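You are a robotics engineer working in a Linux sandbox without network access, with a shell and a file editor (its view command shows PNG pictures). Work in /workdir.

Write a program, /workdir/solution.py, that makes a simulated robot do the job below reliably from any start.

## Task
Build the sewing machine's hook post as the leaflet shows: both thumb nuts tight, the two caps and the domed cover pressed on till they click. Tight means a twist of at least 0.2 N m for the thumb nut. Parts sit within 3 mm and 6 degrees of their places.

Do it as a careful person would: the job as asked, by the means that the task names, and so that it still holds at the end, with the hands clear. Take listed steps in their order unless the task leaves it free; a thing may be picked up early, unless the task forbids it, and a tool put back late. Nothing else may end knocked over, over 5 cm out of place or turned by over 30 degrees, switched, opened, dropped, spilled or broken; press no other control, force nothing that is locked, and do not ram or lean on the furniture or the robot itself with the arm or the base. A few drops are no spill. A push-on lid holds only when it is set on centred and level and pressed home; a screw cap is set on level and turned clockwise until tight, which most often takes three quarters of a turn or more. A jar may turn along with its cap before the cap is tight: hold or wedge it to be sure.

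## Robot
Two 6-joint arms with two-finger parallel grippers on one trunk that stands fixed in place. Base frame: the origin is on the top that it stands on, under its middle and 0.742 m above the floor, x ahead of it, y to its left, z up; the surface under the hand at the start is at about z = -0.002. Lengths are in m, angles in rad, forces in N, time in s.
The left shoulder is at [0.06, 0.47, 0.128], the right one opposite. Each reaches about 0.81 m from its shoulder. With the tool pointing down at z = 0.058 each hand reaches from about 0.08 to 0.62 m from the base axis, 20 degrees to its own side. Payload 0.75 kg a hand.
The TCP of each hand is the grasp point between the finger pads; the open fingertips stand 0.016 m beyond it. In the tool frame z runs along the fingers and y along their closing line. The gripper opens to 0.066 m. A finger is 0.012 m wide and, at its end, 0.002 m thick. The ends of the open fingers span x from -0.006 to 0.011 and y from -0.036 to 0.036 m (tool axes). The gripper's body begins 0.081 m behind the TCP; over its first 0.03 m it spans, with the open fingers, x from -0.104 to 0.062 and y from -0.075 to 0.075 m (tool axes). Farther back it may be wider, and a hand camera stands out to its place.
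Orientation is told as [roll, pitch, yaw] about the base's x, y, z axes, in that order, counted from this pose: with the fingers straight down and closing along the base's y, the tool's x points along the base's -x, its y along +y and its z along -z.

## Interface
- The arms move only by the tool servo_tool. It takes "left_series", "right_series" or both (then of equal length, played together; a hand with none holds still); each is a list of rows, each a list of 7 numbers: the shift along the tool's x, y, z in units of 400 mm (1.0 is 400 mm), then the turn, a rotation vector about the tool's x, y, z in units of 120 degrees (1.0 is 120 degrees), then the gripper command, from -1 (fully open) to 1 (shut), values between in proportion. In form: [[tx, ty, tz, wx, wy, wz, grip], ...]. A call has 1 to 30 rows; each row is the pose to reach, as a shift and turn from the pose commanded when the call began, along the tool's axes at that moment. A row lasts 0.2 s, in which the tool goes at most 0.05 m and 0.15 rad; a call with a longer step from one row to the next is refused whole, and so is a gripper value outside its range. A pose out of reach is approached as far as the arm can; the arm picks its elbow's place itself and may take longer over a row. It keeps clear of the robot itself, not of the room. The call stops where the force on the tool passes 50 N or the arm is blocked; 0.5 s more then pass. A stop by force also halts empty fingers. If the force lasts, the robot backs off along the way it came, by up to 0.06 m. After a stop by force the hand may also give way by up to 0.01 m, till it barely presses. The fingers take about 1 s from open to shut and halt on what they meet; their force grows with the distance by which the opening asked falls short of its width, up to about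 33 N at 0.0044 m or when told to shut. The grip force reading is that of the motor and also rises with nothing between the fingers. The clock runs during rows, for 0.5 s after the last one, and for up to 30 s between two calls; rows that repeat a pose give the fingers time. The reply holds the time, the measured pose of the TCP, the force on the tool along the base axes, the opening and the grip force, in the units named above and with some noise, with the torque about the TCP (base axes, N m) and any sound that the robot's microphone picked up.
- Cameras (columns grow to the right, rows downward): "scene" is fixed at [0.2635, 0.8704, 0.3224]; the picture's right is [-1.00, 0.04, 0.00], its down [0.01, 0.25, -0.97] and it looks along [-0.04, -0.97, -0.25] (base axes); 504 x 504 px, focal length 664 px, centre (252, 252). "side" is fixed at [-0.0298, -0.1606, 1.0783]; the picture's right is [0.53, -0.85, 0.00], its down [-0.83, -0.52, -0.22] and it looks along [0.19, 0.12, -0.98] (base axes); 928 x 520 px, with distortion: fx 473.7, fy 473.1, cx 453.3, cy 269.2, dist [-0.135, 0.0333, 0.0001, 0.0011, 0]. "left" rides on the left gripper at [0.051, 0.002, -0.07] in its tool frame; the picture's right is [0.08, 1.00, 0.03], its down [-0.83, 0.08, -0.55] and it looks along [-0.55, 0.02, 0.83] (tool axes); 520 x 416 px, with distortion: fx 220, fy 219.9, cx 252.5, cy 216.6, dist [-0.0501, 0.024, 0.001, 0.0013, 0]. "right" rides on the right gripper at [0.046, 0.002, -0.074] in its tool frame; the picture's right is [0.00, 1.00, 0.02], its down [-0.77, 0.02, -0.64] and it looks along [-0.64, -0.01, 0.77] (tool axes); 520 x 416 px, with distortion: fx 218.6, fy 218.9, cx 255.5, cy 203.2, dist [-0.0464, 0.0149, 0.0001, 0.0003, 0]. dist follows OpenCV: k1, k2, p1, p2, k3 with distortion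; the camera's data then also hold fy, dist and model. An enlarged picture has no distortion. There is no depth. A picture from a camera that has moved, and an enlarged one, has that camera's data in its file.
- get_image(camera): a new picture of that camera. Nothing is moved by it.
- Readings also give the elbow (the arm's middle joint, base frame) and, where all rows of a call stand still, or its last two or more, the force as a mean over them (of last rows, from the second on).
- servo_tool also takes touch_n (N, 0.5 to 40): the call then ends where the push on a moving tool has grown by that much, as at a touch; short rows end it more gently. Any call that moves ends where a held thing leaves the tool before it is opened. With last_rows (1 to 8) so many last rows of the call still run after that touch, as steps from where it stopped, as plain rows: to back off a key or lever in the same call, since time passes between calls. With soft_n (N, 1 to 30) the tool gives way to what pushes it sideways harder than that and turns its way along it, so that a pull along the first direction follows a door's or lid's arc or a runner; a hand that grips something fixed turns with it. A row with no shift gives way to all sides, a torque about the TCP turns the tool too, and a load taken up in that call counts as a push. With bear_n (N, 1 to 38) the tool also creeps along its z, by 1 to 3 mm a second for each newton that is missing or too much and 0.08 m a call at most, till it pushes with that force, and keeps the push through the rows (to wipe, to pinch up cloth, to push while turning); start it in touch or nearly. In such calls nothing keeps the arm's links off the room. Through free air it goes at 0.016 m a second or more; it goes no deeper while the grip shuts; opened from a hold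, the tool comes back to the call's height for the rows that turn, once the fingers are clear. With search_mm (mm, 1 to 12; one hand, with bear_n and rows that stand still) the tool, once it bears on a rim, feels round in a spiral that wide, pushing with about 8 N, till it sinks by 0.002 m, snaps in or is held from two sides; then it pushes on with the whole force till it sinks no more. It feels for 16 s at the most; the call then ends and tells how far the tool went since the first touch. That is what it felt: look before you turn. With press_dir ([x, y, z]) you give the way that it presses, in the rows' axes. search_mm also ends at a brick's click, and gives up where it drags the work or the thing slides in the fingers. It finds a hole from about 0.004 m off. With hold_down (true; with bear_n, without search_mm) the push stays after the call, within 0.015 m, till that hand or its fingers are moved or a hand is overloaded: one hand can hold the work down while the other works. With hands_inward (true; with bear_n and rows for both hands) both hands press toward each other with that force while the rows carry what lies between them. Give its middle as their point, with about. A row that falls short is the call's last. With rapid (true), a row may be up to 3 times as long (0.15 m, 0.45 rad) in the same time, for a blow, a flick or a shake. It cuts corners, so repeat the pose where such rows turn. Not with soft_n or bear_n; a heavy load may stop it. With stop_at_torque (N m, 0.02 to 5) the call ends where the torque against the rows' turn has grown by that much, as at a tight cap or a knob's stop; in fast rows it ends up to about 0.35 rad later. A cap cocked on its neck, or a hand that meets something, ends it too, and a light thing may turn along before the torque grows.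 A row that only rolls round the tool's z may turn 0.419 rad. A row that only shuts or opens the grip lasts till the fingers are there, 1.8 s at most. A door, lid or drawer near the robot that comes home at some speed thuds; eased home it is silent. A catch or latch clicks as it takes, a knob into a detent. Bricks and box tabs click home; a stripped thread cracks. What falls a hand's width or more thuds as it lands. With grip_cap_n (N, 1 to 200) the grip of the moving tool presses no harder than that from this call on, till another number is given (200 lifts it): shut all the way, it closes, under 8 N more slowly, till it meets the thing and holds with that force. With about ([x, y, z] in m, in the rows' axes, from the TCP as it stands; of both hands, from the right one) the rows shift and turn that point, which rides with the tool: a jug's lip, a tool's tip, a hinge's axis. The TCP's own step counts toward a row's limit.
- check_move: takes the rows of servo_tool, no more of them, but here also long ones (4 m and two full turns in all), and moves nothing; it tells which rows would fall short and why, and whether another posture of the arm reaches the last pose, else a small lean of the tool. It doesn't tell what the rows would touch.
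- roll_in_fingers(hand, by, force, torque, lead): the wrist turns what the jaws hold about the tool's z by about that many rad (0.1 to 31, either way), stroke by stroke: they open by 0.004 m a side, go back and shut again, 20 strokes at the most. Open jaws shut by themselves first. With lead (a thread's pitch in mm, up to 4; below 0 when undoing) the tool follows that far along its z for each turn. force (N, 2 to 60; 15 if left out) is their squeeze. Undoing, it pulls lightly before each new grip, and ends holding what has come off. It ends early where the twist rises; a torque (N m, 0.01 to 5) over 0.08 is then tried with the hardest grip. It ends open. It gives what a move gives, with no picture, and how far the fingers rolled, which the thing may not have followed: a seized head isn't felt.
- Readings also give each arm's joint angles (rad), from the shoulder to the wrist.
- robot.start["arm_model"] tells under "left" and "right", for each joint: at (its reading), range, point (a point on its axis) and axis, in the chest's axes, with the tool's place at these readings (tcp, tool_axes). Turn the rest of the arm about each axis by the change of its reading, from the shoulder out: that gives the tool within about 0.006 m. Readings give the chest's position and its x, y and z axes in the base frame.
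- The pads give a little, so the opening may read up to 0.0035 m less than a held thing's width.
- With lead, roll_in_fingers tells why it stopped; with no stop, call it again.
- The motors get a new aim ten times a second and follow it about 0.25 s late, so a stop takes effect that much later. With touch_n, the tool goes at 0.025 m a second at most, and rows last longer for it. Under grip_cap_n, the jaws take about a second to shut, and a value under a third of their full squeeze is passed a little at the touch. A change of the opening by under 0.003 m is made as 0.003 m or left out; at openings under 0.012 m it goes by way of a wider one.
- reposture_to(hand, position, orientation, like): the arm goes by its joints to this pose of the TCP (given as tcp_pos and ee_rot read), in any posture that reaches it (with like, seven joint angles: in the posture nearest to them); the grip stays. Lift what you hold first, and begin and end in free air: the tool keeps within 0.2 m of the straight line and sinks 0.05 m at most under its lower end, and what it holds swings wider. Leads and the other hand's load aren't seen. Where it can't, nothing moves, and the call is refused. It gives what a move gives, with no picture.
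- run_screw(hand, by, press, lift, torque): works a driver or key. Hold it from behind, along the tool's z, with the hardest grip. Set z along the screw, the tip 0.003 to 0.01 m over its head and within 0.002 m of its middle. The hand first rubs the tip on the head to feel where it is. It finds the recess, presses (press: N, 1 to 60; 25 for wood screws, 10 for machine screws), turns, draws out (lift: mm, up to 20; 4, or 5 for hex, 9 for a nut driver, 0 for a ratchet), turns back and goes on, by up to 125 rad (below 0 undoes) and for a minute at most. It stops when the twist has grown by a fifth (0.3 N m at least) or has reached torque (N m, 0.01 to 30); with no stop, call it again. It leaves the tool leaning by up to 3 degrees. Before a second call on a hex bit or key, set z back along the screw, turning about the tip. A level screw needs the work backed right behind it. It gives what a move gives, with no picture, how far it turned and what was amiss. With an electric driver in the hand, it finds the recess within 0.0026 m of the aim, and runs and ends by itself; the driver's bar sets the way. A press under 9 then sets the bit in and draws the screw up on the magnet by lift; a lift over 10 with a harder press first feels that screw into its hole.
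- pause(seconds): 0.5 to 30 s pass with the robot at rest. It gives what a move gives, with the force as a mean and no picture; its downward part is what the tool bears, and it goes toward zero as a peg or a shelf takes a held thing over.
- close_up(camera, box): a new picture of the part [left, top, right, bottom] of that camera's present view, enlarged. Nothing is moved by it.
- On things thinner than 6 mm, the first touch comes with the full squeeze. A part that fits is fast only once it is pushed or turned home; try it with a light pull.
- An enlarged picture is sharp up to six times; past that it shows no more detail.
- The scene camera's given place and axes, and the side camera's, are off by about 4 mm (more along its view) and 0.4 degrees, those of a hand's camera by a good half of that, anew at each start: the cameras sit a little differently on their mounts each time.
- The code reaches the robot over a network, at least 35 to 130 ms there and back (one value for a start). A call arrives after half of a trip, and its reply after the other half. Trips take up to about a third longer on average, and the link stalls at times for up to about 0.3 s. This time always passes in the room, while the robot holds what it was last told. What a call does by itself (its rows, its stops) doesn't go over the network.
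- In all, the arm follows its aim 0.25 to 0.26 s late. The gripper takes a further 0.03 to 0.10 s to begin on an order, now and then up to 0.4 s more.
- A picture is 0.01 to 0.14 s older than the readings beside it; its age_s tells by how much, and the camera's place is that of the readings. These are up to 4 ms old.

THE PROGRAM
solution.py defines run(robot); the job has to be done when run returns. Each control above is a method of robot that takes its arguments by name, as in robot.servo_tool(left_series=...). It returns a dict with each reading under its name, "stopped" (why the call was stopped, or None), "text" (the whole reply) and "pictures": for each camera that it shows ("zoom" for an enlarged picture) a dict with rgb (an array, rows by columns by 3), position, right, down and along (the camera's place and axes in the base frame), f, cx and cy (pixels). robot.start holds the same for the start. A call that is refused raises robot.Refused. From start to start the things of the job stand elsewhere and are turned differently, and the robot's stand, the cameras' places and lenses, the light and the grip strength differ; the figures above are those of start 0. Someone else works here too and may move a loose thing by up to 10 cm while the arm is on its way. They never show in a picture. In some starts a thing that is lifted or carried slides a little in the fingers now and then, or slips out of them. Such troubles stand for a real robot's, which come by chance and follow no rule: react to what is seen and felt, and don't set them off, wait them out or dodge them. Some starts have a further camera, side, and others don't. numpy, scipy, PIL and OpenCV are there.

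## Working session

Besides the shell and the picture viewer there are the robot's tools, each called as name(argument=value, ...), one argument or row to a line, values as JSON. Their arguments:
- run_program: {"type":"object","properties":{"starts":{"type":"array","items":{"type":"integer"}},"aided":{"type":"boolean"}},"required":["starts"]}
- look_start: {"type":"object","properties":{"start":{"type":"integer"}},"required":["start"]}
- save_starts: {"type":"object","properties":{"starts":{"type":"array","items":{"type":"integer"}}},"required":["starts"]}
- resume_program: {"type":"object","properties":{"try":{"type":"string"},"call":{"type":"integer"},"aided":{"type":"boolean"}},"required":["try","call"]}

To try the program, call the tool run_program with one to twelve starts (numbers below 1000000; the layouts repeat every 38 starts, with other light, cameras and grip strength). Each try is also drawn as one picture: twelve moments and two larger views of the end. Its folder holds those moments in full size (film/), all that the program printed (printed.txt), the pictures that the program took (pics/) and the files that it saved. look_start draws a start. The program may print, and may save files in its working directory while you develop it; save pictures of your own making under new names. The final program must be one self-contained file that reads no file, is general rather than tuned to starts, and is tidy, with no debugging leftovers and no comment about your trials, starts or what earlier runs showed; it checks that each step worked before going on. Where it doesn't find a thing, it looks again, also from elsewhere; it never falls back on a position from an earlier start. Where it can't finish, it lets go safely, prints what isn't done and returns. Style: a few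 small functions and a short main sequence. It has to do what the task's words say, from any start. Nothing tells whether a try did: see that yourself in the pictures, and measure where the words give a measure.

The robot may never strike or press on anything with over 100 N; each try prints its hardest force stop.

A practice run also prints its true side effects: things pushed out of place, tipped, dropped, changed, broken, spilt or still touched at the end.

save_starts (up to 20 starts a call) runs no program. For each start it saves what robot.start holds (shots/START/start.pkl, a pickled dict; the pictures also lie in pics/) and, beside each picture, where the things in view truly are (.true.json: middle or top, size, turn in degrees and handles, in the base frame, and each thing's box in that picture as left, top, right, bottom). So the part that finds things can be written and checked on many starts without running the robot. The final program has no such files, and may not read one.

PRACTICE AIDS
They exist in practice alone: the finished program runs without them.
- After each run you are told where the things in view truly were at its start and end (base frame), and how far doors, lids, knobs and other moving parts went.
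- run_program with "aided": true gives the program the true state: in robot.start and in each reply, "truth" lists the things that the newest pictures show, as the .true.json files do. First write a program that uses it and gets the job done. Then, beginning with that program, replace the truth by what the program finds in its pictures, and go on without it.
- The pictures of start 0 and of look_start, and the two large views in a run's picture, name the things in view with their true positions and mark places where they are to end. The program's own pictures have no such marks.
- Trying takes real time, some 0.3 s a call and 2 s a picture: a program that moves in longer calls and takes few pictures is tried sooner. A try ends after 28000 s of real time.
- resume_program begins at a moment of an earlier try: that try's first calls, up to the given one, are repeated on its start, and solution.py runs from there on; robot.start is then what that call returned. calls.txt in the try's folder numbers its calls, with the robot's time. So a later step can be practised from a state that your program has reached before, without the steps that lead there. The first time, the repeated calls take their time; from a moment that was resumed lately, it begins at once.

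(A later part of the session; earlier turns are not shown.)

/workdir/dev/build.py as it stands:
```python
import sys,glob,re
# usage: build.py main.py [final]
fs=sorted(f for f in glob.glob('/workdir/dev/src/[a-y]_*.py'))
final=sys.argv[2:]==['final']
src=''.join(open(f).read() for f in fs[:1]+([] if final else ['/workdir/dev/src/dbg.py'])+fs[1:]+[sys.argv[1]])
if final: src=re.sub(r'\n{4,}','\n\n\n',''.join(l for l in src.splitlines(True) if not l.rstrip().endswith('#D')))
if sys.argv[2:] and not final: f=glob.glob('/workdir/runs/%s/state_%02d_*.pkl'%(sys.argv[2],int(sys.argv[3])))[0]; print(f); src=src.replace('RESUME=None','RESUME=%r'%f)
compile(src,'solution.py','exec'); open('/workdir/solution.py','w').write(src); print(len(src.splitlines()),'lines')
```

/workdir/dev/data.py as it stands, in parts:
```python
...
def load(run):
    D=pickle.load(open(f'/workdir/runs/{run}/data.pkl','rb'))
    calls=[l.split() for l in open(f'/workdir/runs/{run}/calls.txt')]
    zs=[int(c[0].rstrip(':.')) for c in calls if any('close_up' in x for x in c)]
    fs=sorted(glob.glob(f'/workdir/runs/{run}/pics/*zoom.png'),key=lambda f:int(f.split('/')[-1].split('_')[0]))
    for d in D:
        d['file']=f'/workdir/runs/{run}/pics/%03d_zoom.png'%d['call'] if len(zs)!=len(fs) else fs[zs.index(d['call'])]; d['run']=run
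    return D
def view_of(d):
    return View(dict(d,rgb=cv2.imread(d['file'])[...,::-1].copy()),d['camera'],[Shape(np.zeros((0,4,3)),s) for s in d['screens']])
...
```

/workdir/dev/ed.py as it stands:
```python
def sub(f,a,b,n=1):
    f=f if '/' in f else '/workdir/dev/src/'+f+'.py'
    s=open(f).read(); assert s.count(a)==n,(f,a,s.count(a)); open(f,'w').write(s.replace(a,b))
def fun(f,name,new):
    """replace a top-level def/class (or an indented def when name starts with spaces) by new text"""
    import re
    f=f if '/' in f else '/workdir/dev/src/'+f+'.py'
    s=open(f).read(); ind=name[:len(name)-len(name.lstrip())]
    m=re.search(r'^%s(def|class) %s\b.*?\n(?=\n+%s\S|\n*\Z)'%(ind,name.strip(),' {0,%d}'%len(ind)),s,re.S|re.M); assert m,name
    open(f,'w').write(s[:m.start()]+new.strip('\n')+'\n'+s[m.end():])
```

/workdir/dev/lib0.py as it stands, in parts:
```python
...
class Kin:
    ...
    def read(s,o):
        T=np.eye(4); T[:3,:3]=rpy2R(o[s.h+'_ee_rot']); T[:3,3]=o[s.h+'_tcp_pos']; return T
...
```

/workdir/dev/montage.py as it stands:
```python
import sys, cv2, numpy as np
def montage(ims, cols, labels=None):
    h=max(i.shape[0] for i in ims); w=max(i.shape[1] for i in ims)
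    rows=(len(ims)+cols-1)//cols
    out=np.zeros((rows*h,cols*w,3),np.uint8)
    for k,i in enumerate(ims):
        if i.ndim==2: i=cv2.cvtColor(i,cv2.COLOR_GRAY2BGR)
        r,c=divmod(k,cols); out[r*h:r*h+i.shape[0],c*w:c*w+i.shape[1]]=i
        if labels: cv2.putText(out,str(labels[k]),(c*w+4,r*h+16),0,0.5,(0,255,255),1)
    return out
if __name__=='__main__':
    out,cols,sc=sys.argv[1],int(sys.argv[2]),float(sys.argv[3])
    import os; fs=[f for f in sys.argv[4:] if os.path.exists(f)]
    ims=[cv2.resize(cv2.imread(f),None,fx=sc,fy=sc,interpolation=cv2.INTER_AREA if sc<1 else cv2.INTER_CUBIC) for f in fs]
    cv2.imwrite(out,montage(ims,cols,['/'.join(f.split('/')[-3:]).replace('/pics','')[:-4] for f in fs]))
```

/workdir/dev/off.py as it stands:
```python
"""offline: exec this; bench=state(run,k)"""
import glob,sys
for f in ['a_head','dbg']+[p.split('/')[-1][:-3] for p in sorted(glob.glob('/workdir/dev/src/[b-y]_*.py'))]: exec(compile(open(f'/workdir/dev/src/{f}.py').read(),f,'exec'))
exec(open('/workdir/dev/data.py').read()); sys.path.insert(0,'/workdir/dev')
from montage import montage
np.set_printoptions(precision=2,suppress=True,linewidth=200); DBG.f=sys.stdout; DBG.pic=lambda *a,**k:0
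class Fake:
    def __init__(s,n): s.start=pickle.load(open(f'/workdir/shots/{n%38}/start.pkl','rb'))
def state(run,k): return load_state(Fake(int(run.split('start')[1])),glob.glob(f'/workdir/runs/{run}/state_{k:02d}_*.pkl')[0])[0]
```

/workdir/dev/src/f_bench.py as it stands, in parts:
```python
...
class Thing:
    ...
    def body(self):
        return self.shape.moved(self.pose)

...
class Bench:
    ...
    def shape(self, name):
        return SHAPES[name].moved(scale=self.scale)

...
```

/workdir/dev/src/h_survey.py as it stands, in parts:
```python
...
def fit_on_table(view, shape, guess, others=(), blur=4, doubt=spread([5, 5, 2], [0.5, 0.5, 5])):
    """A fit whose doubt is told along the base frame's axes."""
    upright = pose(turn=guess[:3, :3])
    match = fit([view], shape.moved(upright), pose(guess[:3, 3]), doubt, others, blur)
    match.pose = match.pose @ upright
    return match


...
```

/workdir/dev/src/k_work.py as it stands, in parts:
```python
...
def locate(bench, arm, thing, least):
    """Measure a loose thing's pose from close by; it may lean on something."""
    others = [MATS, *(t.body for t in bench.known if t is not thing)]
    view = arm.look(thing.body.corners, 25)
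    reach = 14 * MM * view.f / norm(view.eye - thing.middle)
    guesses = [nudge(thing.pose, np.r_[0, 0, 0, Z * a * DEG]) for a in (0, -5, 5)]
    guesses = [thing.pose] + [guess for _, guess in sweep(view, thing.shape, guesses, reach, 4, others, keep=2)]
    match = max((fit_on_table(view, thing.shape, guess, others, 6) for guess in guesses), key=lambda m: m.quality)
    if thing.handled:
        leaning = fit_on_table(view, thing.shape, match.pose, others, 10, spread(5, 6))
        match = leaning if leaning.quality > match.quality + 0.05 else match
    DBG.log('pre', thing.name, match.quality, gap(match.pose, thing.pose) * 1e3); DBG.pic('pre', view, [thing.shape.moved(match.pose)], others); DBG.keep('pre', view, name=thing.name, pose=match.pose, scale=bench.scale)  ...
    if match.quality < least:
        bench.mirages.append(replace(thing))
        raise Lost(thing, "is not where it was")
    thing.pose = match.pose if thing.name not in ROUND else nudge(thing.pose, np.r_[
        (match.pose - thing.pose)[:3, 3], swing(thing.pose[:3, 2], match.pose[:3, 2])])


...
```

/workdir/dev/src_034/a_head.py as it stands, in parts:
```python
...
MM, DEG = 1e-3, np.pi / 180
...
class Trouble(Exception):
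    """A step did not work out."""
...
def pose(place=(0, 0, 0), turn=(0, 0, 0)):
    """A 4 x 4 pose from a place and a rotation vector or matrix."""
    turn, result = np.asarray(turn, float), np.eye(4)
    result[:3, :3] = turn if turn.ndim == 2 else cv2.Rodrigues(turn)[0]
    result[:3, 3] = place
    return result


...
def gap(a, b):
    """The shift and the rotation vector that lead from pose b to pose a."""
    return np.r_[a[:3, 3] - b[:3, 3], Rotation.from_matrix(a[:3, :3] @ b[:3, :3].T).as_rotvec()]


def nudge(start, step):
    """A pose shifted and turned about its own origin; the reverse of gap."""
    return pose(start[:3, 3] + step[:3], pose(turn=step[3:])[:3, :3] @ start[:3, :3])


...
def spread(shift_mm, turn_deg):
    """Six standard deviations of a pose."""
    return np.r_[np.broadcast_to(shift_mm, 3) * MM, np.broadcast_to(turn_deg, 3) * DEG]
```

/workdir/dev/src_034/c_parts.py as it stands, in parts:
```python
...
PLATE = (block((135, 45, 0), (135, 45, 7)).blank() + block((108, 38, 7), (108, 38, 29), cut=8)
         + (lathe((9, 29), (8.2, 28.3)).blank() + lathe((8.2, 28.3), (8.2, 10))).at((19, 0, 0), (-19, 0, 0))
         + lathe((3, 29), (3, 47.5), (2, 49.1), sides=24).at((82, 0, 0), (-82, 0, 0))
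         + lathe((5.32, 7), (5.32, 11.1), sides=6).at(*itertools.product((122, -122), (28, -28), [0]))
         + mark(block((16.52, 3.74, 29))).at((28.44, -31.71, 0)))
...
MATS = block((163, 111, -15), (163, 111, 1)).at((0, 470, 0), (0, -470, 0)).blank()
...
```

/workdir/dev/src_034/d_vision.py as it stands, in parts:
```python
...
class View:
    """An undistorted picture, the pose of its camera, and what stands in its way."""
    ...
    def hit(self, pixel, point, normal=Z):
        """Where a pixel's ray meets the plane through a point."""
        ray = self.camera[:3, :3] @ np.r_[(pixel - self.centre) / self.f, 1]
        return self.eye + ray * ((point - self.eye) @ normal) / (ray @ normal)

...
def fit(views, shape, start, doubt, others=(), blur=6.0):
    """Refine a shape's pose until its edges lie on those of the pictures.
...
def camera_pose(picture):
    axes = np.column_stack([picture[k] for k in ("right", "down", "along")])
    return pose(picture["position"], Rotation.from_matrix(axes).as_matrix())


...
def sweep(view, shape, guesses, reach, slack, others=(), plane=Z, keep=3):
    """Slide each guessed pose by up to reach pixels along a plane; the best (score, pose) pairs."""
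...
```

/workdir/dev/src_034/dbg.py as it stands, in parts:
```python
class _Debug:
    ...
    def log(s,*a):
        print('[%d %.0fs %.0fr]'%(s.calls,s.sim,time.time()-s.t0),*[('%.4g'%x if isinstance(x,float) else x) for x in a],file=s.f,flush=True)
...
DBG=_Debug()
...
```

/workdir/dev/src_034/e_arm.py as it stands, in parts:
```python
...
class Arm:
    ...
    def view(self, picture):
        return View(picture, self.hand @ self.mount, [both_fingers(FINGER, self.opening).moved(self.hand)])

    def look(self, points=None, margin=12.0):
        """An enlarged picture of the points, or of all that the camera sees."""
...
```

```bash
cd /workdir && awk '/STEP 7/{f=1} /STEP 8/{f=0} f' runs/035_start53/log.txt | grep "left \|load\|align\|relaxed\|host" | cut -c1-110; awk '/STEP 6/{f=1} /STEP 7/{f=0} f' runs/035_start53/log.txt | grep "twist" | awk '{printf "%s %s/%.2f ",$1,$6,$7}'; echo; awk '/STEP 5/{f=1} /STEP 6/{f=0} f' runs/035_start53/log.txt | tail -12 | cut -c1-220; python3 dev/montage.py /tmp/m.png 4 0.75 $(ls runs/035_start53/v0[89]??_{load,check}.jpg | sort | head -12)
```

```text
[808 1423s 1325r] load 0.6843 [-0.38 -0.15 -0.38 -0.35  2.62  0.04]
[811 1429s 1331r] align 0.6223 [ 0.39  0.1  -0.04 -0.09 -0.01 -2.58]
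[811 1429s 1331r] host column 0.6725 [ 0.16 -0.69 -0.    0.02 -0.01 -6.35]
[811 1429s 1331r] load 0.619 [ 0.11  0.03 -0.03 -2.23  4.48  1.12]
[814 1433s 1334r] align 0.6961 [-0.42 -0.69  0.65 -0.01 -0.1  -6.64]
[814 1433s 1334r] host column 0.6768 [ 0.05  0.06  0.   -0.01 -0.01 -6.67]
[814 1433s 1334r] load 0.6209 [-0.01 -0.02 -0.    0.64  0.06  0.81]
[837 1478s 1394r]   relaxed [-0.76  1.47 -4.6   0.23 -4.45  9.04] [-0.3 -2.  -2.7]
[838 1478s 1395r] align 0.6655 [ 0.56  1.81 -0.64 -0.03  0.07 -2.99]
[838 1478s 1395r] host column 0.8557 [ 0.22  0.06 -0.    0.    0.03 -6.82]
[838 1478s 1395r] load 0.6452 [ 0.07  0.03 -0.16  2.68 32.06 -0.62]
[838 1478s 1395r] left 5.522
[843 1482s 1402r] align 0.6231 [-0.22 -0.67  0.28  0.   -0.09 -5.69]
[843 1482s 1402r] host column 0.6334 [ 0.05 -0.    0.   -0.01  0.    1.03]
[843 1482s 1402r] load 0.6295 [-0.01  0.01  0.03 -0.15 -2.6  -0.42]
[863 1524s 1460r]   relaxed [-0.19  0.73 -4.73 -1.4   0.79  5.45] [ 5.7  7.9 -3.9]
[864 1524s 1460r] align 0.7385 [ 0.36  1.88 -0.4  -0.01 -0.02  0.46]
[864 1524s 1460r] host column 0.6003 [ 0.    0.01  0.   -0.01 -0.    0.35]
[864 1524s 1460r] load 0.6062 [-0.14  0.01 -0.04 -3.82 36.19  2.58]
[864 1524s 1460r] left 5.252
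[870 1530s 1468r] align 0.5744 [-0.1  -0.02 -0.08  0.04 -0.07 -2.75]
[870 1530s 1468r] host column 0.6078 [ 0.06  0.45 -0.   -0.02  0.01  4.34]
[870 1530s 1468r] load 0.6029 [ 0.03  0.03 -0.03  0.01 -4.02  1.68]
[889 1569s 1524r]   relaxed [ 0.52 -1.38 -4.59 -3.84 -2.15 -4.72] [ 7.2  9.  -3.2]
[890 1569s 1525r] align 0.6785 [ 0.29  1.48 -0.07 -0.    0.06 -1.51]
[890 1569s 1525r] host column 0.7783 [ 0.1   0.02 -0.    0.02  0.02 -3.44]
[890 1569s 1525r] load 0.602 [-0.3  -0.02  0.1   0.89 50.72 -4.4 ]
[890 1569s 1525r] left 4.745
[895 1574s 1532r] align 0.5834 [-0.33  0.16 -0.33 -0.12 -0.04 -1.65]
[895 1574s 1532r] host column 0.67 [ 0.15 -0.27 -0.    0.    0.01  5.33]
[895 1574s 1532r] load 0.6272 [ 0.07  0.01 -0.07 -0.63  0.38  1.47]
[919 1622s 1619r]   relaxed [ 1.06  0.09 -0.36 -2.66 -3.88  5.65] [ 2.1  0.8 -3.5]
[920 1622s 1620r] align 0.738 [-0.17  1.17 -0.76  0.07  0.06 -0.05]
[920 1622s 1620r] host column 0.8018 [-0.02  0.03 -0.    0.05  0.02  0.38]
[920 1622s 1620r] load 0.6672 [-0.43 -0.04  0.32  0.8  -3.29  0.56]
[920 1622s 1620r] left 0.3876
[924 1627s 1624r] align 0.6458 [-0.45 -1.    0.19  0.01 -0.   -0.  ]
[924 1627s 1624r] host column 0 [0. 0. 0. 0. 0. 0.]
[583 0/0.03 [590 0/-0.04 [599 0/-0.00 [606 0/0.06 [617 0/-0.07 [625 0/0.02 [634 0/0.06 [641 0/0.03 [650 0/0.04 [657 0/0.04 [666 0/0.05 [674 0/0.08 [683 0/0.03 [690 0/0.09 [698 0/-0.00 [706 0/0.04 [714 0/0.01 [721 0/-0.04 [730 0/-0.04 [738 0/0.05 [748 0/0.00 [755 0/0.02 [764 0/0.01 [771 1/-0.24 [780 2/-0.07 [787 3/-0.05 
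[505 912s 971r] twist 20 0 -0.09996 27
[511 924s 981r] twist 21 0 -0.1516 27
[517 935s 989r] twist 22 0 -0.07292 27
[522 946s 999r]     r 12 {'stop_at_torque': 0.21000000000000002} [353.2   8.2  58.3] F [0.2 1.7 1.3] T [-0.27, -0.06, -0.35] w 27 32 stopped in row 12 (right hand): the torque grew by the amount asked; the commanded pose
[522 946s 999r] twist 23 1 -0.1946 27
[526 950s 1002r] align 0.7187 [-1.09  0.44 -0.96 -0.05  0.13  2.31]
[526 950s 1002r] CHECK nut 0.6384 1254 [-0.6   0.58  0.74] [ 0.52  0.11 -0.  ] 0.996
[530 958s 1009r]     r 12 {'stop_at_torque': 0.21000000000000002} [352.3   6.4  51.6] F [-2.9 -4.4  0.5] T [0.11, -0.16, -0.11] w 27.3 31.5 stopped in row 10 (right hand): the torque grew by the amount asked; the command
[530 958s 1009r] twist 24 2 -0.03442 27.3
[534 963s 1012r] align 0.7394 [-1.27  0.32 -0.69 -0.05  0.17  0.95]
[534 963s 1012r] CHECK nut 0.6627 1246 [-0.53  0.48  1.03] [ 1.09  0.13 -0.  ] 0.996
[536 967s 1017r] twist 25 0 0.0513 27.3
```

```bash
cd /workdir && python3 - <<'E'
import glob,re
for d in sorted(glob.glob('runs/03[3-5]*')):
    out=[];cur=[];row=None;lean=None
    for l in open(d+'/log.txt'):
        if '] stroke' in l: 
            if cur: out.append((lean,cur)); cur=[]
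            lean=l.split()[-1]
        m=re.search(r'(\d+) \{.stop_at.*w \S+ (\S+) stopped in row (\d+)',l)
        if m: row='r%s/%s'%(m[3],m[1]); g=m[2]
        if '] twist' in l:
            a=l.split(); 
            if row or cur: cur.append('%s:%s'%(row or '-',('%.2f'%float(a[6]))))
            row=None
    if cur: out.append((lean,cur))
    print(d[5:],g,' | '.join('L%s '%a+' '.join(c[:7]) for a,c in out))
E
```

```text
033_start21 32.8 L15 r8/12:-0.20 r2/12:-0.17 r4/6:-0.25 | L15 r7/12:-0.27 r3/12:-0.17 r4/6:-0.14
033_start22 33.2 L30 r3/12:-0.06 r2/12:-0.06 r3/6:-0.15 | L15 r5/12:-0.45 r2/12:-0.30 r3/6:-0.37
033_start23 32.6 L60 r10/10:-0.02 r3/10:-0.10 r3/7:-0.05 | L45 r4/12:-0.08 r2/12:-0.22 r5/6:-0.26
033_start25 32.4 L30 r3/14:-0.07 r3/14:-0.11 r3/6:-0.09 | L30 r7/16:-0.10 r2/16:-0.24 r6/6:-0.17
033_start26 32.8 L30 r11/14:-0.03 r3/14:-0.05 -:0.30 | L30 r9/12:-0.19 -:0.36 -:0.31 r4/12:-0.06 r5/12:-0.04 -:0.14
033_start27 33.4 L15 r4/12:-0.28 r2/12:-0.23 r5/6:-0.15 | L15 r7/12:-0.22 r3/12:-0.29 r3/6:-0.11
033_start28 32.7 L30 r12/15:-0.14 r2/15:-0.31 r3/6:-0.35 | L30 r12/12:-0.15 r3/13:-0.14 r3/6:-0.36
033_start29 32.5 L30 r9/12:-0.16 r3/13:-0.25 r3/6:-0.32 | L45 r10/12:-0.05 r12/12:0.03 r3/12:-0.37 r4/12:-0.17 r4/6:-0.19
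033_start31 32.5 
033_start33 32.8 L30 r4/15:-0.22 r3/15:-0.18 r3/6:-0.30 | L30 r11/14:-0.24 r3/14:-0.05 r3/6:-0.10
034_start18 33.1 L15 r10/12:-0.11 r3/12:-0.22 r3/6:-0.10 | L15 r10/12:-0.28 r3/12:-0.12 r6/6:-0.17
034_start22 33.2 L30 r2/12:-0.05 r2/12:0.00 r3/6:0.01 | L15 r6/12:-0.31 r3/12:-0.30 r3/6:-0.41
034_start25 33 L30 r3/14:-0.20 r2/14:-0.14 r3/6:-0.33 | L30 r9/16:-0.17 r2/16:-0.13 r3/6:-0.20
034_start28 32.8 L30 r10/14:0.01 r2/14:-0.15 r3/7:-0.17 | L30 r3/12:-0.11 r2/12:-0.07 r4/6:-0.15
034_start29 32.7 L30 r8/12:-0.15 r3/12:-0.23 r3/6:-0.27 | L45 r11/12:-0.07 r3/12:-0.18 r4/6:-0.20
034_start31 31.1 L30 r8/16:-0.12 r3/16:-0.13 r3/6:-0.23 | L15 r12/12:-0.12 r3/12:-0.16 r5/6:-0.15
034_start34 32.7 L60 r10/12:-0.05 r3/12:-0.02 -:0.19 | L30 r14/16:-0.24 r4/17:-0.05 -:0.15
034_start35 33.3 L30 r3/12:-0.13 r3/12:-0.15 -:0.08 | L15 r3/12:-0.29 r3/12:-0.06 r4/6:0.00
034_start36 33 L60 r6/10:-0.03 r8/10:-0.10 -:0.10 | L30 r14/14:0.00 r8/14:0.08 -:0.16
034_start37 33 L15 r7/12:-0.29 r3/12:-0.22 r3/6:-0.30 | L15 r5/12:-0.25 r2/12:-0.13 r3/6:-0.09
035_start38 32.8 L30 r5/12:-0.10 r3/12:-0.27 r5/6:-0.10 | L15 r4/12:-0.15 r5/12:-0.13 -:0.31
035_start46 33.5 L45 r11/12:-0.14 r4/12:-0.05 -:0.15 | L30 r11/16:-0.09 r3/17:-0.04 -:0.21
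035_start47 31.6 L30 r5/12:-0.10 r3/12:-0.08 r3/6:-0.20
035_start48 33.1 L15 r3/12:-0.18 r2/12:-0.23 r3/6:-0.22 | L30 r4/12:-0.03 r3/12:-0.19 r5/6:-0.17
035_start49 32.7 L15 r5/12:-0.19 r3/12:-0.35 r3/6:-0.41 | L15 r3/12:-0.21 r3/12:-0.27 r3/6:-0.36
035_start53 32.6 L30 r12/12:-0.19 r10/12:-0.03 -:0.05 | L15 r11/12:-0.24 r3/12:-0.07 r3/6:-0.05
035_start62 32.9 L30 r9/14:-0.12 r2/14:-0.34 r3/6:-0.30 | L45 r6/14:-0.08 r3/14:-0.22 r4/6:-0.30
035_start68 32.3 L30 r11/14:-0.03 r3/14:-0.16 r3/6:-0.06 | L30 r4/16:-0.06 r5/16:-0.06 -:0.17
035_start70 33 L30 r5/12:-0.19 r3/12:-0.31 r3/6:-0.36 | L60 r3/10:-0.16 r4/10:-0.20 r2/10:-0.22 r3/11:-0.26 r3/10:-0.25 r3/10:-0.27 r5/10:-0.28
035_start75 33.2 L15 r8/12:-0.25 r3/13:-0.34 r3/6:-0.29 | L15 r7/12:-0.24 r2/12:-0.23 r3/6:-0.23
```

```bash
cd /workdir && cat > dev/t_plate.py <<'E'
exec(open('/workdir/dev/off.py').read())
import json
for r in sorted(glob.glob('runs/03[3-5]*')):
    f=glob.glob(r+'/state_00_*.pkl')
    if not f: continue
    o=pickle.load(open(f[0],'rb'))['origin']; ms=[]
    for f in sorted(glob.glob(r+'/pics/*_zoom.json'),key=lambda f:int(f.split('/')[-1].split('_')[0]))[2:4]:
        p=json.load(open(f)); p['rgb']=cv2.imread(f[:-4]+'png')[...,::-1].copy(); view=View(p,camera_pose(p))
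        places = [view.hit(view.size * [u, 0.22], np.zeros(3)) for u in (0.25, 0.5, 0.75)]
        guesses = [pose(p, Z * a * DEG) for p in places for a in range(-150, -29, 3)]
        ms += [fit([view], PLATE, guess, spread(20, 4), blur=8) for _, guess in sweep(view, PLATE, guesses, 90, 3, keep=10)]
    b=max(ms, key=lambda m: m.quality * min(m.length / 600, 1)); g=gap(b.pose,o)
    print('%.2f/%d/%d'%(b.quality,norm(g[:2])*1e3,g[5]/DEG),end=' ')
E
timeout 500 python3 dev/t_plate.py; echo; grep -h "\] plate" runs/03[2-5]*/log.txt | awk '{printf "%.2f ",$5}'; python3 dev/build.py dev/m_main.py
```

```text
0.84/31/0 0.48/31/0 0.75/30/-4 0.80/23/3 0.79/10/0 0.83/28/2 0.81/17/0 0.81/23/-3 0.73/29/0 0.74/7/1 0.47/31/0 0.79/23/3 0.81/17/0 0.81/23/-3 0.77/5/4 0.63/30/3 0.70/8/0 0.83/16/1 0.79/5/-1 0.84/6/4 0.84/19/-3 0.69/25/178 0.79/13/-1 0.75/9/-1 0.75/24/0 0.66/2/0 0.82/19/-3 0.84/32/2 0.82/23/3 
0.82 0.80 0.82 0.80 0.65 0.80 0.85 0.84 0.83 0.84 0.85 0.57 0.78 0.75 0.83 0.77 0.83 0.81 0.81 0.77 0.75 0.73 0.56 0.80 0.82 0.81 0.81 0.77 0.59 0.82 0.72 0.83 0.79 0.84 0.84 0.68 0.79 0.75 0.77 0.50 0.82 0.83 0.84 0.84 1816 lines
```

run_program(
  starts=[113,85,108,106,100,91,87,76],
  aided=true,
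)

```text
start 113: the program ran to its end; ended at 2189 s after 1316 calls; force stops 1, the hardest at 50 N; side effects: none; picture: runs/036_start113/film.png
truly, at the start (base frame, m): flanged bush middle [0.449, 0.262, 0.006], turned 112.0 degrees; short feed shaft middle [0.465, -0.391, 0.068], turned 174.0 degrees; flanged bush middle [0.222, 0.351, 0.006], turned -170.0 degrees; long hook shaft middle [0.407, -0.332, 0.078], turned -55.0 degrees; post column middle [0.439, 0.107, 0.051], turned -87.0 degrees; head plate middle [0.226, -0.188, 0.008], turned -156.0 degrees; ball bearing middle [0.604, -0.229, -0.004], turned 101.0 degrees; rotary hook middle [0.208, 0.07, 0.006], turned -101.0 degrees; green bobbin middle [0.087, 0.222, -0.002], turned -109.0 degrees; feed wheel middle [0.317, 0.215, 0.011], turned 114.0 degrees; thumb nut middle [0.326, 0.366, 0.005], turned 109.0 degrees; thumb nut middle [0.215, -0.359, 0.005], turned -134.0 degrees; bobbin cap middle [0.453, -0.032, -0.003], turned 155.0 degrees; needle plate cap middle [0.192, -0.121, 0.0], turned 11.0 degrees; domed cover middle [0.24, -0.071, 0.014], turned -58.0 degrees; slotted block middle [0.318, 0.216, -0.001], turned -66.0 degrees
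truly, at the end (base frame, m): post column middle [0.331, -0.032, 0.08], turned -81.0 degrees; head plate middle [0.331, -0.032, 0.148], turned -81.0 degrees; green bobbin middle [0.335, -0.052, 0.174], turned 150.0 degrees; feed wheel middle [0.327, -0.009, 0.166], turned -81.0 degrees; thumb nut middle [0.318, 0.05, 0.042], turned -67.0 degrees; thumb nut middle [0.345, -0.116, 0.042], turned -158.0 degrees; needle plate cap middle [0.328, -0.01, 0.171], turned 99.0 degrees; domed cover middle [0.334, -0.051, 0.177], turned -97.0 degrees; shaft block middle [0.434, -0.362, 0.008], turned -46.0 degrees; slotted block middle [0.316, 0.219, -0.001], turned -66.0 degrees
the bobbin is not where it was

start 85: the program ran to its end; ended at 1925 s after 1117 calls; force stops 1, the hardest at 50 N; side effects: none; picture: runs/036_start85/film.png
truly, at the start (base frame, m): flanged bush middle [0.095, -0.226, 0.011], turned 13.0 degrees; short feed shaft middle [0.377, -0.333, 0.071], turned -99.0 degrees; flanged bush middle [0.566, 0.339, 0.011], turned -61.0 degrees; long hook shaft middle [0.347, -0.26, 0.08], turned -173.0 degrees; post column middle [0.446, 0.17, 0.055], turned -110.0 degrees; head plate middle [0.384, -0.091, 0.013], turned 97.0 degrees; ball bearing middle [0.216, 0.025, 0.001], turned 153.0 degrees; rotary hook middle [0.23, 0.119, 0.011], turned -107.0 degrees; green bobbin middle [0.103, -0.11, 0.003], turned 164.0 degrees; feed wheel middle [0.227, 0.181, 0.016], turned 81.0 degrees; thumb nut middle [0.206, -0.066, 0.01], turned -50.0 degrees; thumb nut middle [0.157, 0.108, 0.01], turned -120.0 degrees; bobbin cap middle [0.256, -0.248, 0.002], turned -131.0 degrees; needle plate cap middle [0.188, 0.343, 0.005],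 turned 113.0 degrees; domed cover middle [0.292, -0.159, 0.019], turned 159.0 degrees; shaft block middle [0.362, -0.296, 0.013], turned 112.0 degrees
truly, at the end (base frame, m): post column middle [0.327, 0.035, 0.082], turned -97.0 degrees; head plate middle [0.326, 0.035, 0.148], turned -97.0 degrees; rotary hook middle [0.323, 0.017, 0.169], turned -92.0 degrees; feed wheel middle [0.329, 0.057, 0.165], turned 82.0 degrees; thumb nut middle [0.316, -0.044, 0.046], turned -67.0 degrees; thumb nut middle [0.337, 0.116, 0.046], turned 28.0 degrees; needle plate cap middle [0.329, 0.057, 0.17], turned -98.0 degrees; domed cover middle [0.324, 0.017, 0.175], turned -83.0 degrees; shaft block middle [0.355, -0.298, 0.013], turned 112.0 degrees; slotted block middle [0.225, 0.185, 0.005], turned -98.0 degrees

start 108: the program ran to its end; ended at 2448 s after 1547 calls; force stops 0; side effects: none; picture: runs/036_start108/film.png
truly, at the start (base frame, m): flanged bush middle [0.287, 0.275, 0.006], turned -110.0 degrees; short feed shaft middle [0.323, 0.218, 0.065], turned 139.0 degrees; flanged bush middle [0.136, 0.163, 0.006], turned 90.0 degrees; long hook shaft middle [0.339, 0.142, 0.074], turned 118.0 degrees; post column middle [0.267, -0.317, 0.049], turned -70.0 degrees; head plate middle [0.36, -0.119, 0.007], turned -103.0 degrees; ball bearing middle [0.212, -0.555, -0.004], turned -81.0 degrees; rotary hook middle [-0.019, 0.364, 0.006], turned 130.0 degrees; green bobbin middle [0.192, 0.309, -0.002], turned -111.0 degrees; feed wheel middle [0.189, 0.129, 0.011], turned 99.0 degrees; thumb nut middle [0.324, 0.035, 0.005], turned -122.0 degrees; thumb nut middle [0.081, 0.139, 0.005], turned 113.0 degrees; bobbin cap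 middle [0.456, -0.395, -0.003], turned -112.0 degrees; needle plate cap middle [0.139, -0.269, 0.0], turned 80.0 degrees; domed cover middle [0.142, -0.023, 0.013], turned -148.0 degrees; shaft block middle [0.331, 0.18, 0.007], turned -78.0 degrees
truly, at the end (base frame, m): post column middle [0.251, -0.044, 0.076], turned -80.0 degrees; head plate middle [0.251, -0.044, 0.14], turned -80.0 degrees; feed wheel middle [0.249, -0.023, 0.157], turned 100.0 degrees; thumb nut middle [0.265, -0.123, 0.04], turned -59.0 degrees; thumb nut middle [0.237, 0.034, 0.04], turned -163.0 degrees; needle plate cap middle [0.248, -0.023, 0.162], turned -80.0 degrees; domed cover middle [0.255, -0.062, 0.167], turned -48.0 degrees; shaft block middle [0.327, 0.184, 0.007], turned -77.0 degrees; slotted block middle [0.19, 0.135, -0.001], turned -83.0 degrees
the dome does not go in
the dome is not where it was

start 106: the program ran to its end; ended at 2090 s after 1185 calls; force stops 0; side effects: none; picture: runs/036_start106/film.png
truly, at the start (base frame, m): flanged bush middle [0.573, 0.271, 0.011], turned -172.0 degrees; short feed shaft middle [0.39, 0.217, 0.075], turned 61.0 degrees; flanged bush middle [0.26, 0.012, 0.011], turned -84.0 degrees; long hook shaft middle [0.375, 0.301, 0.085], turned -129.0 degrees; post column middle [0.595, -0.292, 0.058], turned -1.0 degrees; head plate middle [0.404, -0.319, 0.012], turned -65.0 degrees; ball bearing middle [0.445, -0.198, 0.0], turned -142.0 degrees; rotary hook middle [0.437, 0.122, 0.011], turned -127.0 degrees; green bobbin middle [0.259, -0.166, 0.002], turned -83.0 degrees; feed wheel middle [0.247, 0.108, 0.016], turned 99.0 degrees; thumb nut middle [0.261, -0.236, 0.01], turned 157.0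 degrees; thumb nut middle [0.271, 0.233, 0.01], turned 176.0 degrees; bobbin cap middle [0.279, -0.038, 0.001], turned -144.0 degrees; needle plate cap middle [0.241, 0.192, 0.004], turned 38.0 degrees; domed cover middle [0.252, -0.37, 0.019], turned 156.0 degrees; slotted block middle [0.249, 0.109, 0.004], turned -81.0 degrees
truly, at the end (base frame, m): flanged bush middle [0.353, -0.015, 0.021], turned 156.0 degrees; short feed shaft middle [0.353, -0.015, 0.083], turned 77.0 degrees; flanged bush middle [0.36, -0.055, 0.021], turned -22.0 degrees; long hook shaft middle [0.36, -0.054, 0.093], turned -111.0 degrees; post column middle [0.357, -0.034, 0.088], turned 100.0 degrees; head plate middle [0.357, -0.034, 0.158], turned -80.0 degrees; ball bearing middle [0.36, -0.054, 0.163], turned -168.0 degrees; rotary hook middle [0.361, -0.054, 0.181], turned -106.0 degrees; feed wheel middle [0.353, -0.01, 0.177], turned -79.0 degrees; thumb nut middle [0.371, -0.121, 0.048], turned 45.0 degrees; thumb nut middle [0.342, 0.051, 0.048], turned -131.0 degrees; bobbin cap middle [0.361, -0.054, 0.196], turned -96.0 degrees; needle plate cap middle [0.353, -0.011, 0.182], turned 100.0 degrees; domed cover middle [0.361, -0.054, 0.188], turned -96.0 degrees; shaft block middle [0.375, 0.264, 0.012], turned -79.0 degrees

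start 100: the program ran to its end; ended at 2126 s after 1156 calls; force stops 0; side effects: none; picture: runs/036_start100/film.png
truly, at the start (base frame, m): flanged bush middle [0.442, 0.154, 0.006], turned 157.0 degrees; short feed shaft middle [0.444, -0.211, 0.063], turned 71.0 degrees; flanged bush middle [0.302, -0.033, 0.006], turned 18.0 degrees; long hook shaft middle [0.369, -0.2, 0.072], turned 38.0 degrees; post column middle [0.373, 0.407, 0.047], turned 77.0 degrees; head plate middle [0.25, -0.067, 0.007], turned -32.0 degrees; ball bearing middle [0.403, 0.0, -0.004], turned -74.0 degrees; rotary hook middle [0.214, 0.25, 0.006], turned 64.0 degrees; green bobbin middle [0.492, -0.036, -0.002], turned -70.0 degrees; feed wheel middle [0.355, -0.095, 0.011], turned 142.0 degrees; thumb nut middle [0.351, 0.582, 0.005], turned 122.0 degrees; thumb nut middle [0.273, 0.222, 0.005], turned -45.0 degrees; bobbin cap middle [0.113, -0.201, -0.003], turned 8.0 degrees; needle plate cap middle [0.29, 0.435, 0.0], turned 6.0 degrees; domed cover middle [0.181, 0.093, 0.013], turned -8.0 degrees; slotted block middle [0.356, -0.093, 0.0], turned -38.0 degrees
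truly, at the end (base frame, m): flanged bush middle [0.328, 0.103, 0.015], turned 77.0 degrees; short feed shaft middle [0.327, 0.139, 0.07], turned 83.0 degrees; flanged bush middle [0.328, 0.139, 0.015], turned -33.0 degrees; long hook shaft middle [0.328, 0.103, 0.078], turned 17.0 degrees; post column middle [0.328, 0.121, 0.074], turned -88.0 degrees; head plate middle [0.328, 0.12, 0.137], turned -88.0 degrees; ball bearing middle [0.328, 0.103, 0.141], turned -107.0 degrees; feed wheel middle [0.326, 0.141, 0.152], turned -87.0 degrees; thumb nut middle [0.326, 0.199, 0.039], turned 179.0 degrees; thumb nut middle [0.33, 0.044, 0.039], turned -69.0 degrees; needle plate cap middle [0.327, 0.141, 0.158], turned -88.0 degrees; domed cover middle [0.328, 0.102, 0.162], turned 90.0 degrees; shaft block middle [0.399, -0.208, 0.007], turned -8.0 degrees; leaflet middle [0.568, 0.249, 0.117], turned -88.0 degrees

start 91: the program ran to its end; ended at 2240 s after 1304 calls; force stops 0; side effects: none; picture: runs/036_start91/film.png
truly, at the start (base frame, m): flanged bush middle [0.157, 0.368, 0.006], turned 32.0 degrees; short feed shaft middle [0.398, 0.437, 0.07], turned -153.0 degrees; flanged bush middle [0.31, 0.396, 0.006], turned 168.0 degrees; long hook shaft middle [0.398, 0.352, 0.08], turned -133.0 degrees; post column middle [0.089, -0.16, 0.053], turned -179.0 degrees; head plate middle [0.536, -0.248, 0.008], turned 153.0 degrees; ball bearing middle [0.335, -0.065, -0.005], turned 88.0 degrees; rotary hook middle [0.205, 0.02, 0.006], turned -45.0 degrees; green bobbin middle [0.269, 0.085, -0.002], turned 40.0 degrees; feed wheel middle [0.415, 0.212, 0.012], turned 92.0 degrees; thumb nut middle [0.101, 0.259, 0.005],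 turned 73.0 degrees; thumb nut middle [0.502, 0.393, 0.005], turned -69.0 degrees; bobbin cap middle [0.22, 0.171, -0.003], turned 140.0 degrees; needle plate cap middle [0.439, -0.24, -0.001], turned -32.0 degrees; domed cover middle [0.337, -0.154, 0.014], turned 130.0 degrees; shaft block middle [0.398, 0.394, 0.008], turned -90.0 degrees
truly, at the end (base frame, m): post column middle [0.335, 0.095, 0.083], turned -82.0 degrees; head plate middle [0.335, 0.096, 0.153], turned -81.0 degrees; feed wheel middle [0.33, 0.118, 0.171], turned 99.0 degrees; thumb nut middle [0.348, 0.009, 0.043], turned -57.0 degrees; thumb nut middle [0.322, 0.182, 0.043], turned -85.0 degrees; bobbin cap middle [0.338, 0.076, 0.19], turned 46.0 degrees; needle plate cap middle [0.331, 0.119, 0.177], turned -80.0 degrees; domed cover middle [0.338, 0.076, 0.182], turned -84.0 degrees; shaft block middle [0.395, 0.394, 0.008], turned -88.0 degrees; slotted block middle [0.411, 0.217, -0.001], turned -88.0 degrees
the head plate is not where it was

start 87: the program ran to its end; ended at 1890 s after 1077 calls; force stops 0; side effects: none; picture: runs/036_start87/film.png
truly, at the start (base frame, m): flanged bush middle [0.085, 0.33, 0.012], turned 135.0 degrees; short feed shaft middle [0.344, -0.154, 0.072], turned -123.0 degrees; flanged bush middle [0.06, 0.134, 0.012], turned 178.0 degrees; long hook shaft middle [0.346, -0.233, 0.081], turned 150.0 degrees; post column middle [0.282, 0.281, 0.056], turned 110.0 degrees; head plate middle [0.198, 0.171, 0.014], turned 109.0 degrees; ball bearing middle [0.165, -0.323, 0.002], turned -147.0 degrees; rotary hook middle [0.027, 0.183, 0.012], turned -156.0 degrees; green bobbin middle [0.184, -0.238, 0.004],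 turned -180.0 degrees; feed wheel middle [0.313, 0.022, 0.017], turned 87.0 degrees; thumb nut middle [0.126, -0.058, 0.011], turned -28.0 degrees; thumb nut middle [0.045, 0.258, 0.011], turned -146.0 degrees; bobbin cap middle [0.202, -0.362, 0.003], turned 54.0 degrees; needle plate cap middle [0.314, 0.117, 0.006], turned 97.0 degrees; domed cover middle [0.108, -0.146, 0.019], turned -153.0 degrees; slotted block middle [0.315, 0.022, 0.006], turned -94.0 degrees
truly, at the end (base frame, m): short feed shaft middle [0.213, 0.017, 0.079], turned -85.0 degrees; long hook shaft middle [0.216, -0.02, 0.088], turned -175.0 degrees; post column middle [0.215, -0.002, 0.083], turned 95.0 degrees; head plate middle [0.214, -0.001, 0.149], turned -85.0 degrees; feed wheel middle [0.214, 0.021, 0.166], turned 95.0 degrees; thumb nut middle [0.222, -0.083, 0.047], turned 170.0 degrees; thumb nut middle [0.208, 0.079, 0.047], turned 134.0 degrees; needle plate cap middle [0.213, 0.021, 0.171], turned 93.0 degrees; domed cover middle [0.216, -0.02, 0.176], turned -71.0 degrees; shaft block middle [0.343, -0.195, 0.014], turned 92.0 degrees

start 76: the program ran to its end; ended at 2053 s after 1231 calls; force stops 0; side effects: none; picture: runs/036_start76/film.png
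truly, at the start (base frame, m): flanged bush middle [0.319, 0.371, 0.012], turned -135.0 degrees; short feed shaft middle [0.317, 0.261, 0.077], turned -124.0 degrees; flanged bush middle [0.316, -0.022, 0.012], turned -38.0 degrees; long hook shaft middle [0.339, 0.179, 0.086], turned -115.0 degrees; post column middle [0.214, -0.253, 0.059], turned 119.0 degrees; head plate middle [0.034, -0.309, 0.014], turned 133.0 degrees; ball bearing middle [0.166, -0.337, 0.001], turned 112.0 degrees; rotary hook middle [0.25, 0.337, 0.012], turned 116.0 degrees; green bobbin middle [0.096, -0.176, 0.004], turned -76.0 degrees; feed wheel middle [0.367, -0.179, 0.018], turned 24.0 degrees; thumb nut middle [0.313, 0.049, 0.011], turned -97.0 degrees; thumb nut middle [0.194, -0.116, 0.011], turned 141.0 degrees; bobbin cap middle [0.217, -0.387, 0.003], turned 130.0 degrees; needle plate cap middle [0.202, 0.131, 0.005], turned -174.0 degrees; domed cover middle [0.1, 0.12, 0.02], turned 92.0 degrees; leaflet middle [0.526, 0.011, 0.124], turned -77.0 degrees
truly, at the end (base frame, m): flanged bush middle [0.245, -0.01, 0.023], turned 82.0 degrees; short feed shaft middle [0.245, -0.01, 0.084], turned 149.0 degrees; long hook shaft middle [0.252, -0.049, 0.094], turned 178.0 degrees; post column middle [0.248, -0.029, 0.089], turned 100.0 degrees; head plate middle [0.249, -0.029, 0.16], turned -81.0 degrees; rotary hook middle [0.251, -0.049, 0.183], turned 166.0 degrees; feed wheel middle [0.245, -0.006, 0.178], turned 100.0 degrees; thumb nut middle [0.233, 0.056, 0.049], turned -31.0 degrees; thumb nut middle [0.264, -0.116, 0.049], turned -128.0 degrees; needle plate cap middle [0.245, -0.006, 0.184], turned -81.0 degrees; domed cover middle [0.252, -0.049, 0.189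], turned 85.0 degrees; shaft block middle [0.325, 0.223, 0.014], turned -74.0 degrees; slotted block middle [0.364, -0.183, 0.005], turned -156.0 degrees
the bush is not where it was
```

```bash
cd /workdir; dev/vf 036; dev/sk 036_start108 14 | cut -c1-420
```

```text
036_start76 last step 14 snaps [11, 13, 14] other [] nuts [('26', '0', '0.4573'), ('26', '3', '-0.07897')] ['0@188 the bush is not where it was ']
036_start85 last step 14 snaps [11, 13, 14] other [] nuts [('17', '3', '-0.08049'), ('23', '3', '-0.1075')] []
036_start87 last step 14 snaps [11, 13, 14] other [] nuts [('24', '0', '0.1012'), ('24', '0', '0.1374')] []
036_start91 last step 14 snaps [11, 13, 14] other [] nuts [('25', '0', '0.205'), ('25', '0', '0.275')] ['7@804 the head plate is not where it was ']
036_start100 last step 14 snaps [11, 13, 14] other [] nuts [('26', '3', '-0.1631'), ('28', '3', '-0.256')] []
036_start106 last step 14 snaps [11, 13, 14] other [] nuts [('26', '3', '-0.03361'), ('22', '3', '-0.1544')] []
036_start108 last step 14 snaps [11, 13, 14] other [] nuts [('22', '3', '-0.2624'), ('26', '3', '-0.2966')] ['14@1437 the dome does not go in ', '14@1464 the dome is not where it was ']
036_start113 last step 14 snaps [11, 13, 14] other [] nuts [('28', '3', '-0.3065'), ('28', '3', '-0.1984')] ['10@1043 the bobbin is not where it was ']

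1249 plan dome 2.102 via 0 right 2 lean 75 pre0.53 pre0.51 w39.0/40.7 L(0.54 x-6.6 z4.0 r-35) L(0.48 x0.2 z-0.4 r-1) L(0.44 x-0.2 z0.4 r5) 42.5:14 42.6:17 42.5:20 L(0.44 x-0.1 z0.1 r-65) =43.2 @1286
      L(0.47 x0.1 z0.0 r-41) 43.3:20 43.3:21 43.1:22 L(0.46 x-0.9 z2.4 r-78) =42.8 @1300
      L(0.47 x-0.3 z0.5 r-13) 42.7:17 42.7:20 42.7:22 L(0.51 x-0.1 z0.2 r-8) =43.1 @1328
      L(0.51 x-0.1 z0.1 r-4) 42.6:21 42.6:21 42.3:24 42.2:24 L(0.52 x-0.3 z1.1 r-77) =41.6 @1351
      L(0.54 x-0.2 z0.3 r-9) 42.2:13 42.2:15 42.1:16 42.1:19 L(0.52 x-0.0 z0.1 r-7) =42.5 @1382
      L(0.53 x0.0 z-0.0 r0) 41.9:12 41.9:14 41.9:16 41.8:17 L(0.53 x-0.1 z0.4 r-37) =41.8 @1408
      L(0.54 x0.0 z-0.0 r-2) 41.5:8 41.5:12 41.5:13 41.5:14 L(0.54 x0.1 z-0.1 r0) =42.5 @1435
      !!1437 the dome does not go in  <WHERE [('dome', [257.0, -67.0, 205.0], 172, -81.0)]> A(0.00 0.0,0.0,0.0) L(0.49 x-0.8 z0.6 r-19) A(0.00 0.0,0.0,0.0) L(0.47 x-0.6 z0.7 r-6) 2.9:3 0.6:3 -3.0:2 -4.5:5 A(0.00 0.0,0.0,0.0) L(0.52 x-0.3 z0.6 r2) =-5.2 @1459
     
1462 plan dome 1.746 via 0 right 2 lean 75 pre0.31 !!1464 the dome is not where it was  <WHERE [('dome', [266.0, -299.0, 13.0], 90, -53.0)]> <SURVEY 2 []>
1496 plan dome 1.734 via 0 right 2 lean -45 pre0.72 pre0.71 w38.6/40.7 40.0:-1 35.9:1 34.0:2 31.4:2 28.7:2 26.0:2 22.2:2 20.1:3 17.3:3 13.2:1 10.6:2 6.5:2 5.1:1 1.9:4 1.6:8 1.5:10 1.4:13 1.3:14 <heard : snap> 0.3:18 =0.5 @1540
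     
```

```bash
cd /workdir && cat dev/data.py && python3 - <<'E'
exec(open('dev/ed.py').read())
sub('k_work','''    others = [MATS, *(t.body for t in bench.known if t is not thing)]
    view = arm.look(thing.body.corners, 25)
    reach = 14 * MM * view.f / norm(view.eye - thing.middle)
    guesses = [nudge(thing.pose, np.r_[0, 0, 0, Z * a * DEG]) for a in (0, -5, 5)]
    guesses = [thing.pose] + [guess for _, guess in sweep(view, thing.shape, guesses, reach, 4, others, keep=2)]
    match = max((fit_on_table(view, thing.shape, guess, others, 6) for guess in guesses), key=lambda m: m.quality)
''','''    def best_near(start):
        guesses = [nudge(start, np.r_[0, 0, 0, Z * a * DEG]) for a in (0, -5, 5)]
        guesses = [start] + [guess for _, guess in sweep(view, thing.shape, guesses, reach, 4, others, keep=2)]
        return max((fit_on_table(view, thing.shape, guess, others, 6) for guess in guesses), key=lambda m: m.quality)

    others = [MATS, *(t.body for t in bench.known if t is not thing)]
    view = arm.look(thing.body.corners, 25)
    reach = 14 * MM * view.f / norm(view.eye - thing.middle)
    match, reverse = best_near(thing.pose), best_near(pose(thing.middle, Z * np.pi) @ pose(-thing.middle) @ thing.pose)
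    DBG.log('reverse', thing.name, match.quality, reverse.quality)  #D
    if reverse.quality > max(match.quality + 0.08, 0.55):
        thing.pose = reverse.pose
        raise Trouble(f"the {thing.name} lies the other way round")
''')
E
cat > dev/t_rev.py <<'E'
exec(open('/workdir/dev/off.py').read())
import collections
R=collections.defaultdict(list)
for r in sorted(glob.glob('runs/03[46]*')):
    r=r[5:]; bench=state(r,0); arm=bench.arms[0]; bench.loose=[]
    for d in load(r):
        if d['tag']!='pre': continue
        try: v=view_of(d)
        except Exception as e: continue
        arm.look=lambda *a:v; th=Thing(d['name'],bench.shape(d['name']),d['pose']); L=[]; DBG.log=lambda *a:L.append(a); DBG.keep=lambda *a,**k:0
        with suppress(Trouble): locate(bench,arm,th,0)
        R[d['name']].append((round(L[0][3]-L[0][2],2),round(L[0][2],2),r[4:]))
for k,v in R.items(): v.sort(); print(k,len(v),'median',v[len(v)//2][0],'top',[(float(a),float(b),c) for a,b,c in v[-4:]])
E
timeout 570 python3 dev/t_rev.py
```

```text
import pickle,glob
def load(run):
    D=pickle.load(open(f'/workdir/runs/{run}/data.pkl','rb'))
    calls=[l.split() for l in open(f'/workdir/runs/{run}/calls.txt')]
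    zs=[int(c[0].rstrip(':.')) for c in calls if any('close_up' in x for x in c)]
    fs=sorted(glob.glob(f'/workdir/runs/{run}/pics/*zoom.png'),key=lambda f:int(f.split('/')[-1].split('_')[0]))
    for d in D:
        d['file']=f'/workdir/runs/{run}/pics/%03d_zoom.png'%d['call'] if len(zs)!=len(fs) else fs[zs.index(d['call'])]; d['run']=run
    return D
def view_of(d):
    return View(dict(d,rgb=cv2.imread(d['file'])[...,::-1].copy()),d['camera'],[Shape(np.zeros((0,4,3)),s) for s in d['screens']])
def show(d): return (255*(cv2.imread(d['file'])/255.)**.7).astype(np.uint8)
bush 77 median 0.0 top [(0.01, 0.76, 'start76'), (0.01, 0.79, 'start31'), (0.01, 0.81, 'start34'), (0.01, 0.88, 'start29')]
long shaft 36 median 0.0 top [(0.01, 0.7, 'start106'), (0.01, 0.75, 'start35'), (0.02, 0.61, 'start91'), (0.02, 0.76, 'start35')]
short shaft 36 median 0.0 top [(0.0, 0.82, 'start85'), (-0.0, 0.85, 'start85'), (0.01, 0.68, 'start100'), (0.01, 0.71, 'start29')]
column 36 median -0.0 top [(-0.0, 0.85, 'start100'), (0.01, 0.72, 'start18'), (0.01, 0.73, 'start22'), (0.01, 0.76, 'start34')]
nut 77 median 0.0 top [(0.01, 0.58, 'start29'), (0.01, 0.58, 'start29'), (0.01, 0.58, 'start34'), (0.01, 0.63, 'start100')]
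head plate 41 median -0.46 top [(-0.41, 0.7, 'start31'), (-0.37, 0.68, 'start100'), (-0.37, 0.68, 'start18'), (0.0, 0.04, 'start91')]
bearing 35 median -0.0 top [(0.0, 0.91, 'start36'), (-0.0, 0.91, 'start87'), (-0.0, 0.92, 'start34'), (-0.0, 0.92, 'start36')]
hook 34 median 0.0 top [(-0.0, 0.88, 'start36'), (0.01, 0.78, 'start25'), (0.01, 0.8, 'start18'), (0.01, 0.81, 'start91')]
bobbin 35 median -0.0 top [(0.01, 0.75, 'start31'), (0.01, 0.78, 'start106'), (0.01, 0.84, 'start29'), (0.05, 0.77, 'start25')]
bobbin cap 34 median -0.0 top [(-0.0, 0.92, 'start34'), (-0.0, 0.92, 'start35'), (0.01, 0.79, 'start29'), (0.01, 0.9, 'start34')]
wheel 36 median 0.0 top [(0.01, 0.89, 'start35'), (0.02, 0.81, 'start31'), (0.02, 0.83, 'start91'), (0.03, 0.85, 'start35')]
needle cap 34 median -0.0 top [(0.0, 0.93, 'start25'), (-0.0, 0.93, 'start28'), (-0.0, 0.93, 'start28'), (0.01, 0.77, 'start113')]
dome 39 median -0.44 top [(-0.18, 0.75, 'start35'), (-0.15, 0.78, 'start35'), (-0.08, 0.53, 'start108'), (0.06, 0.32, 'start108')]
```

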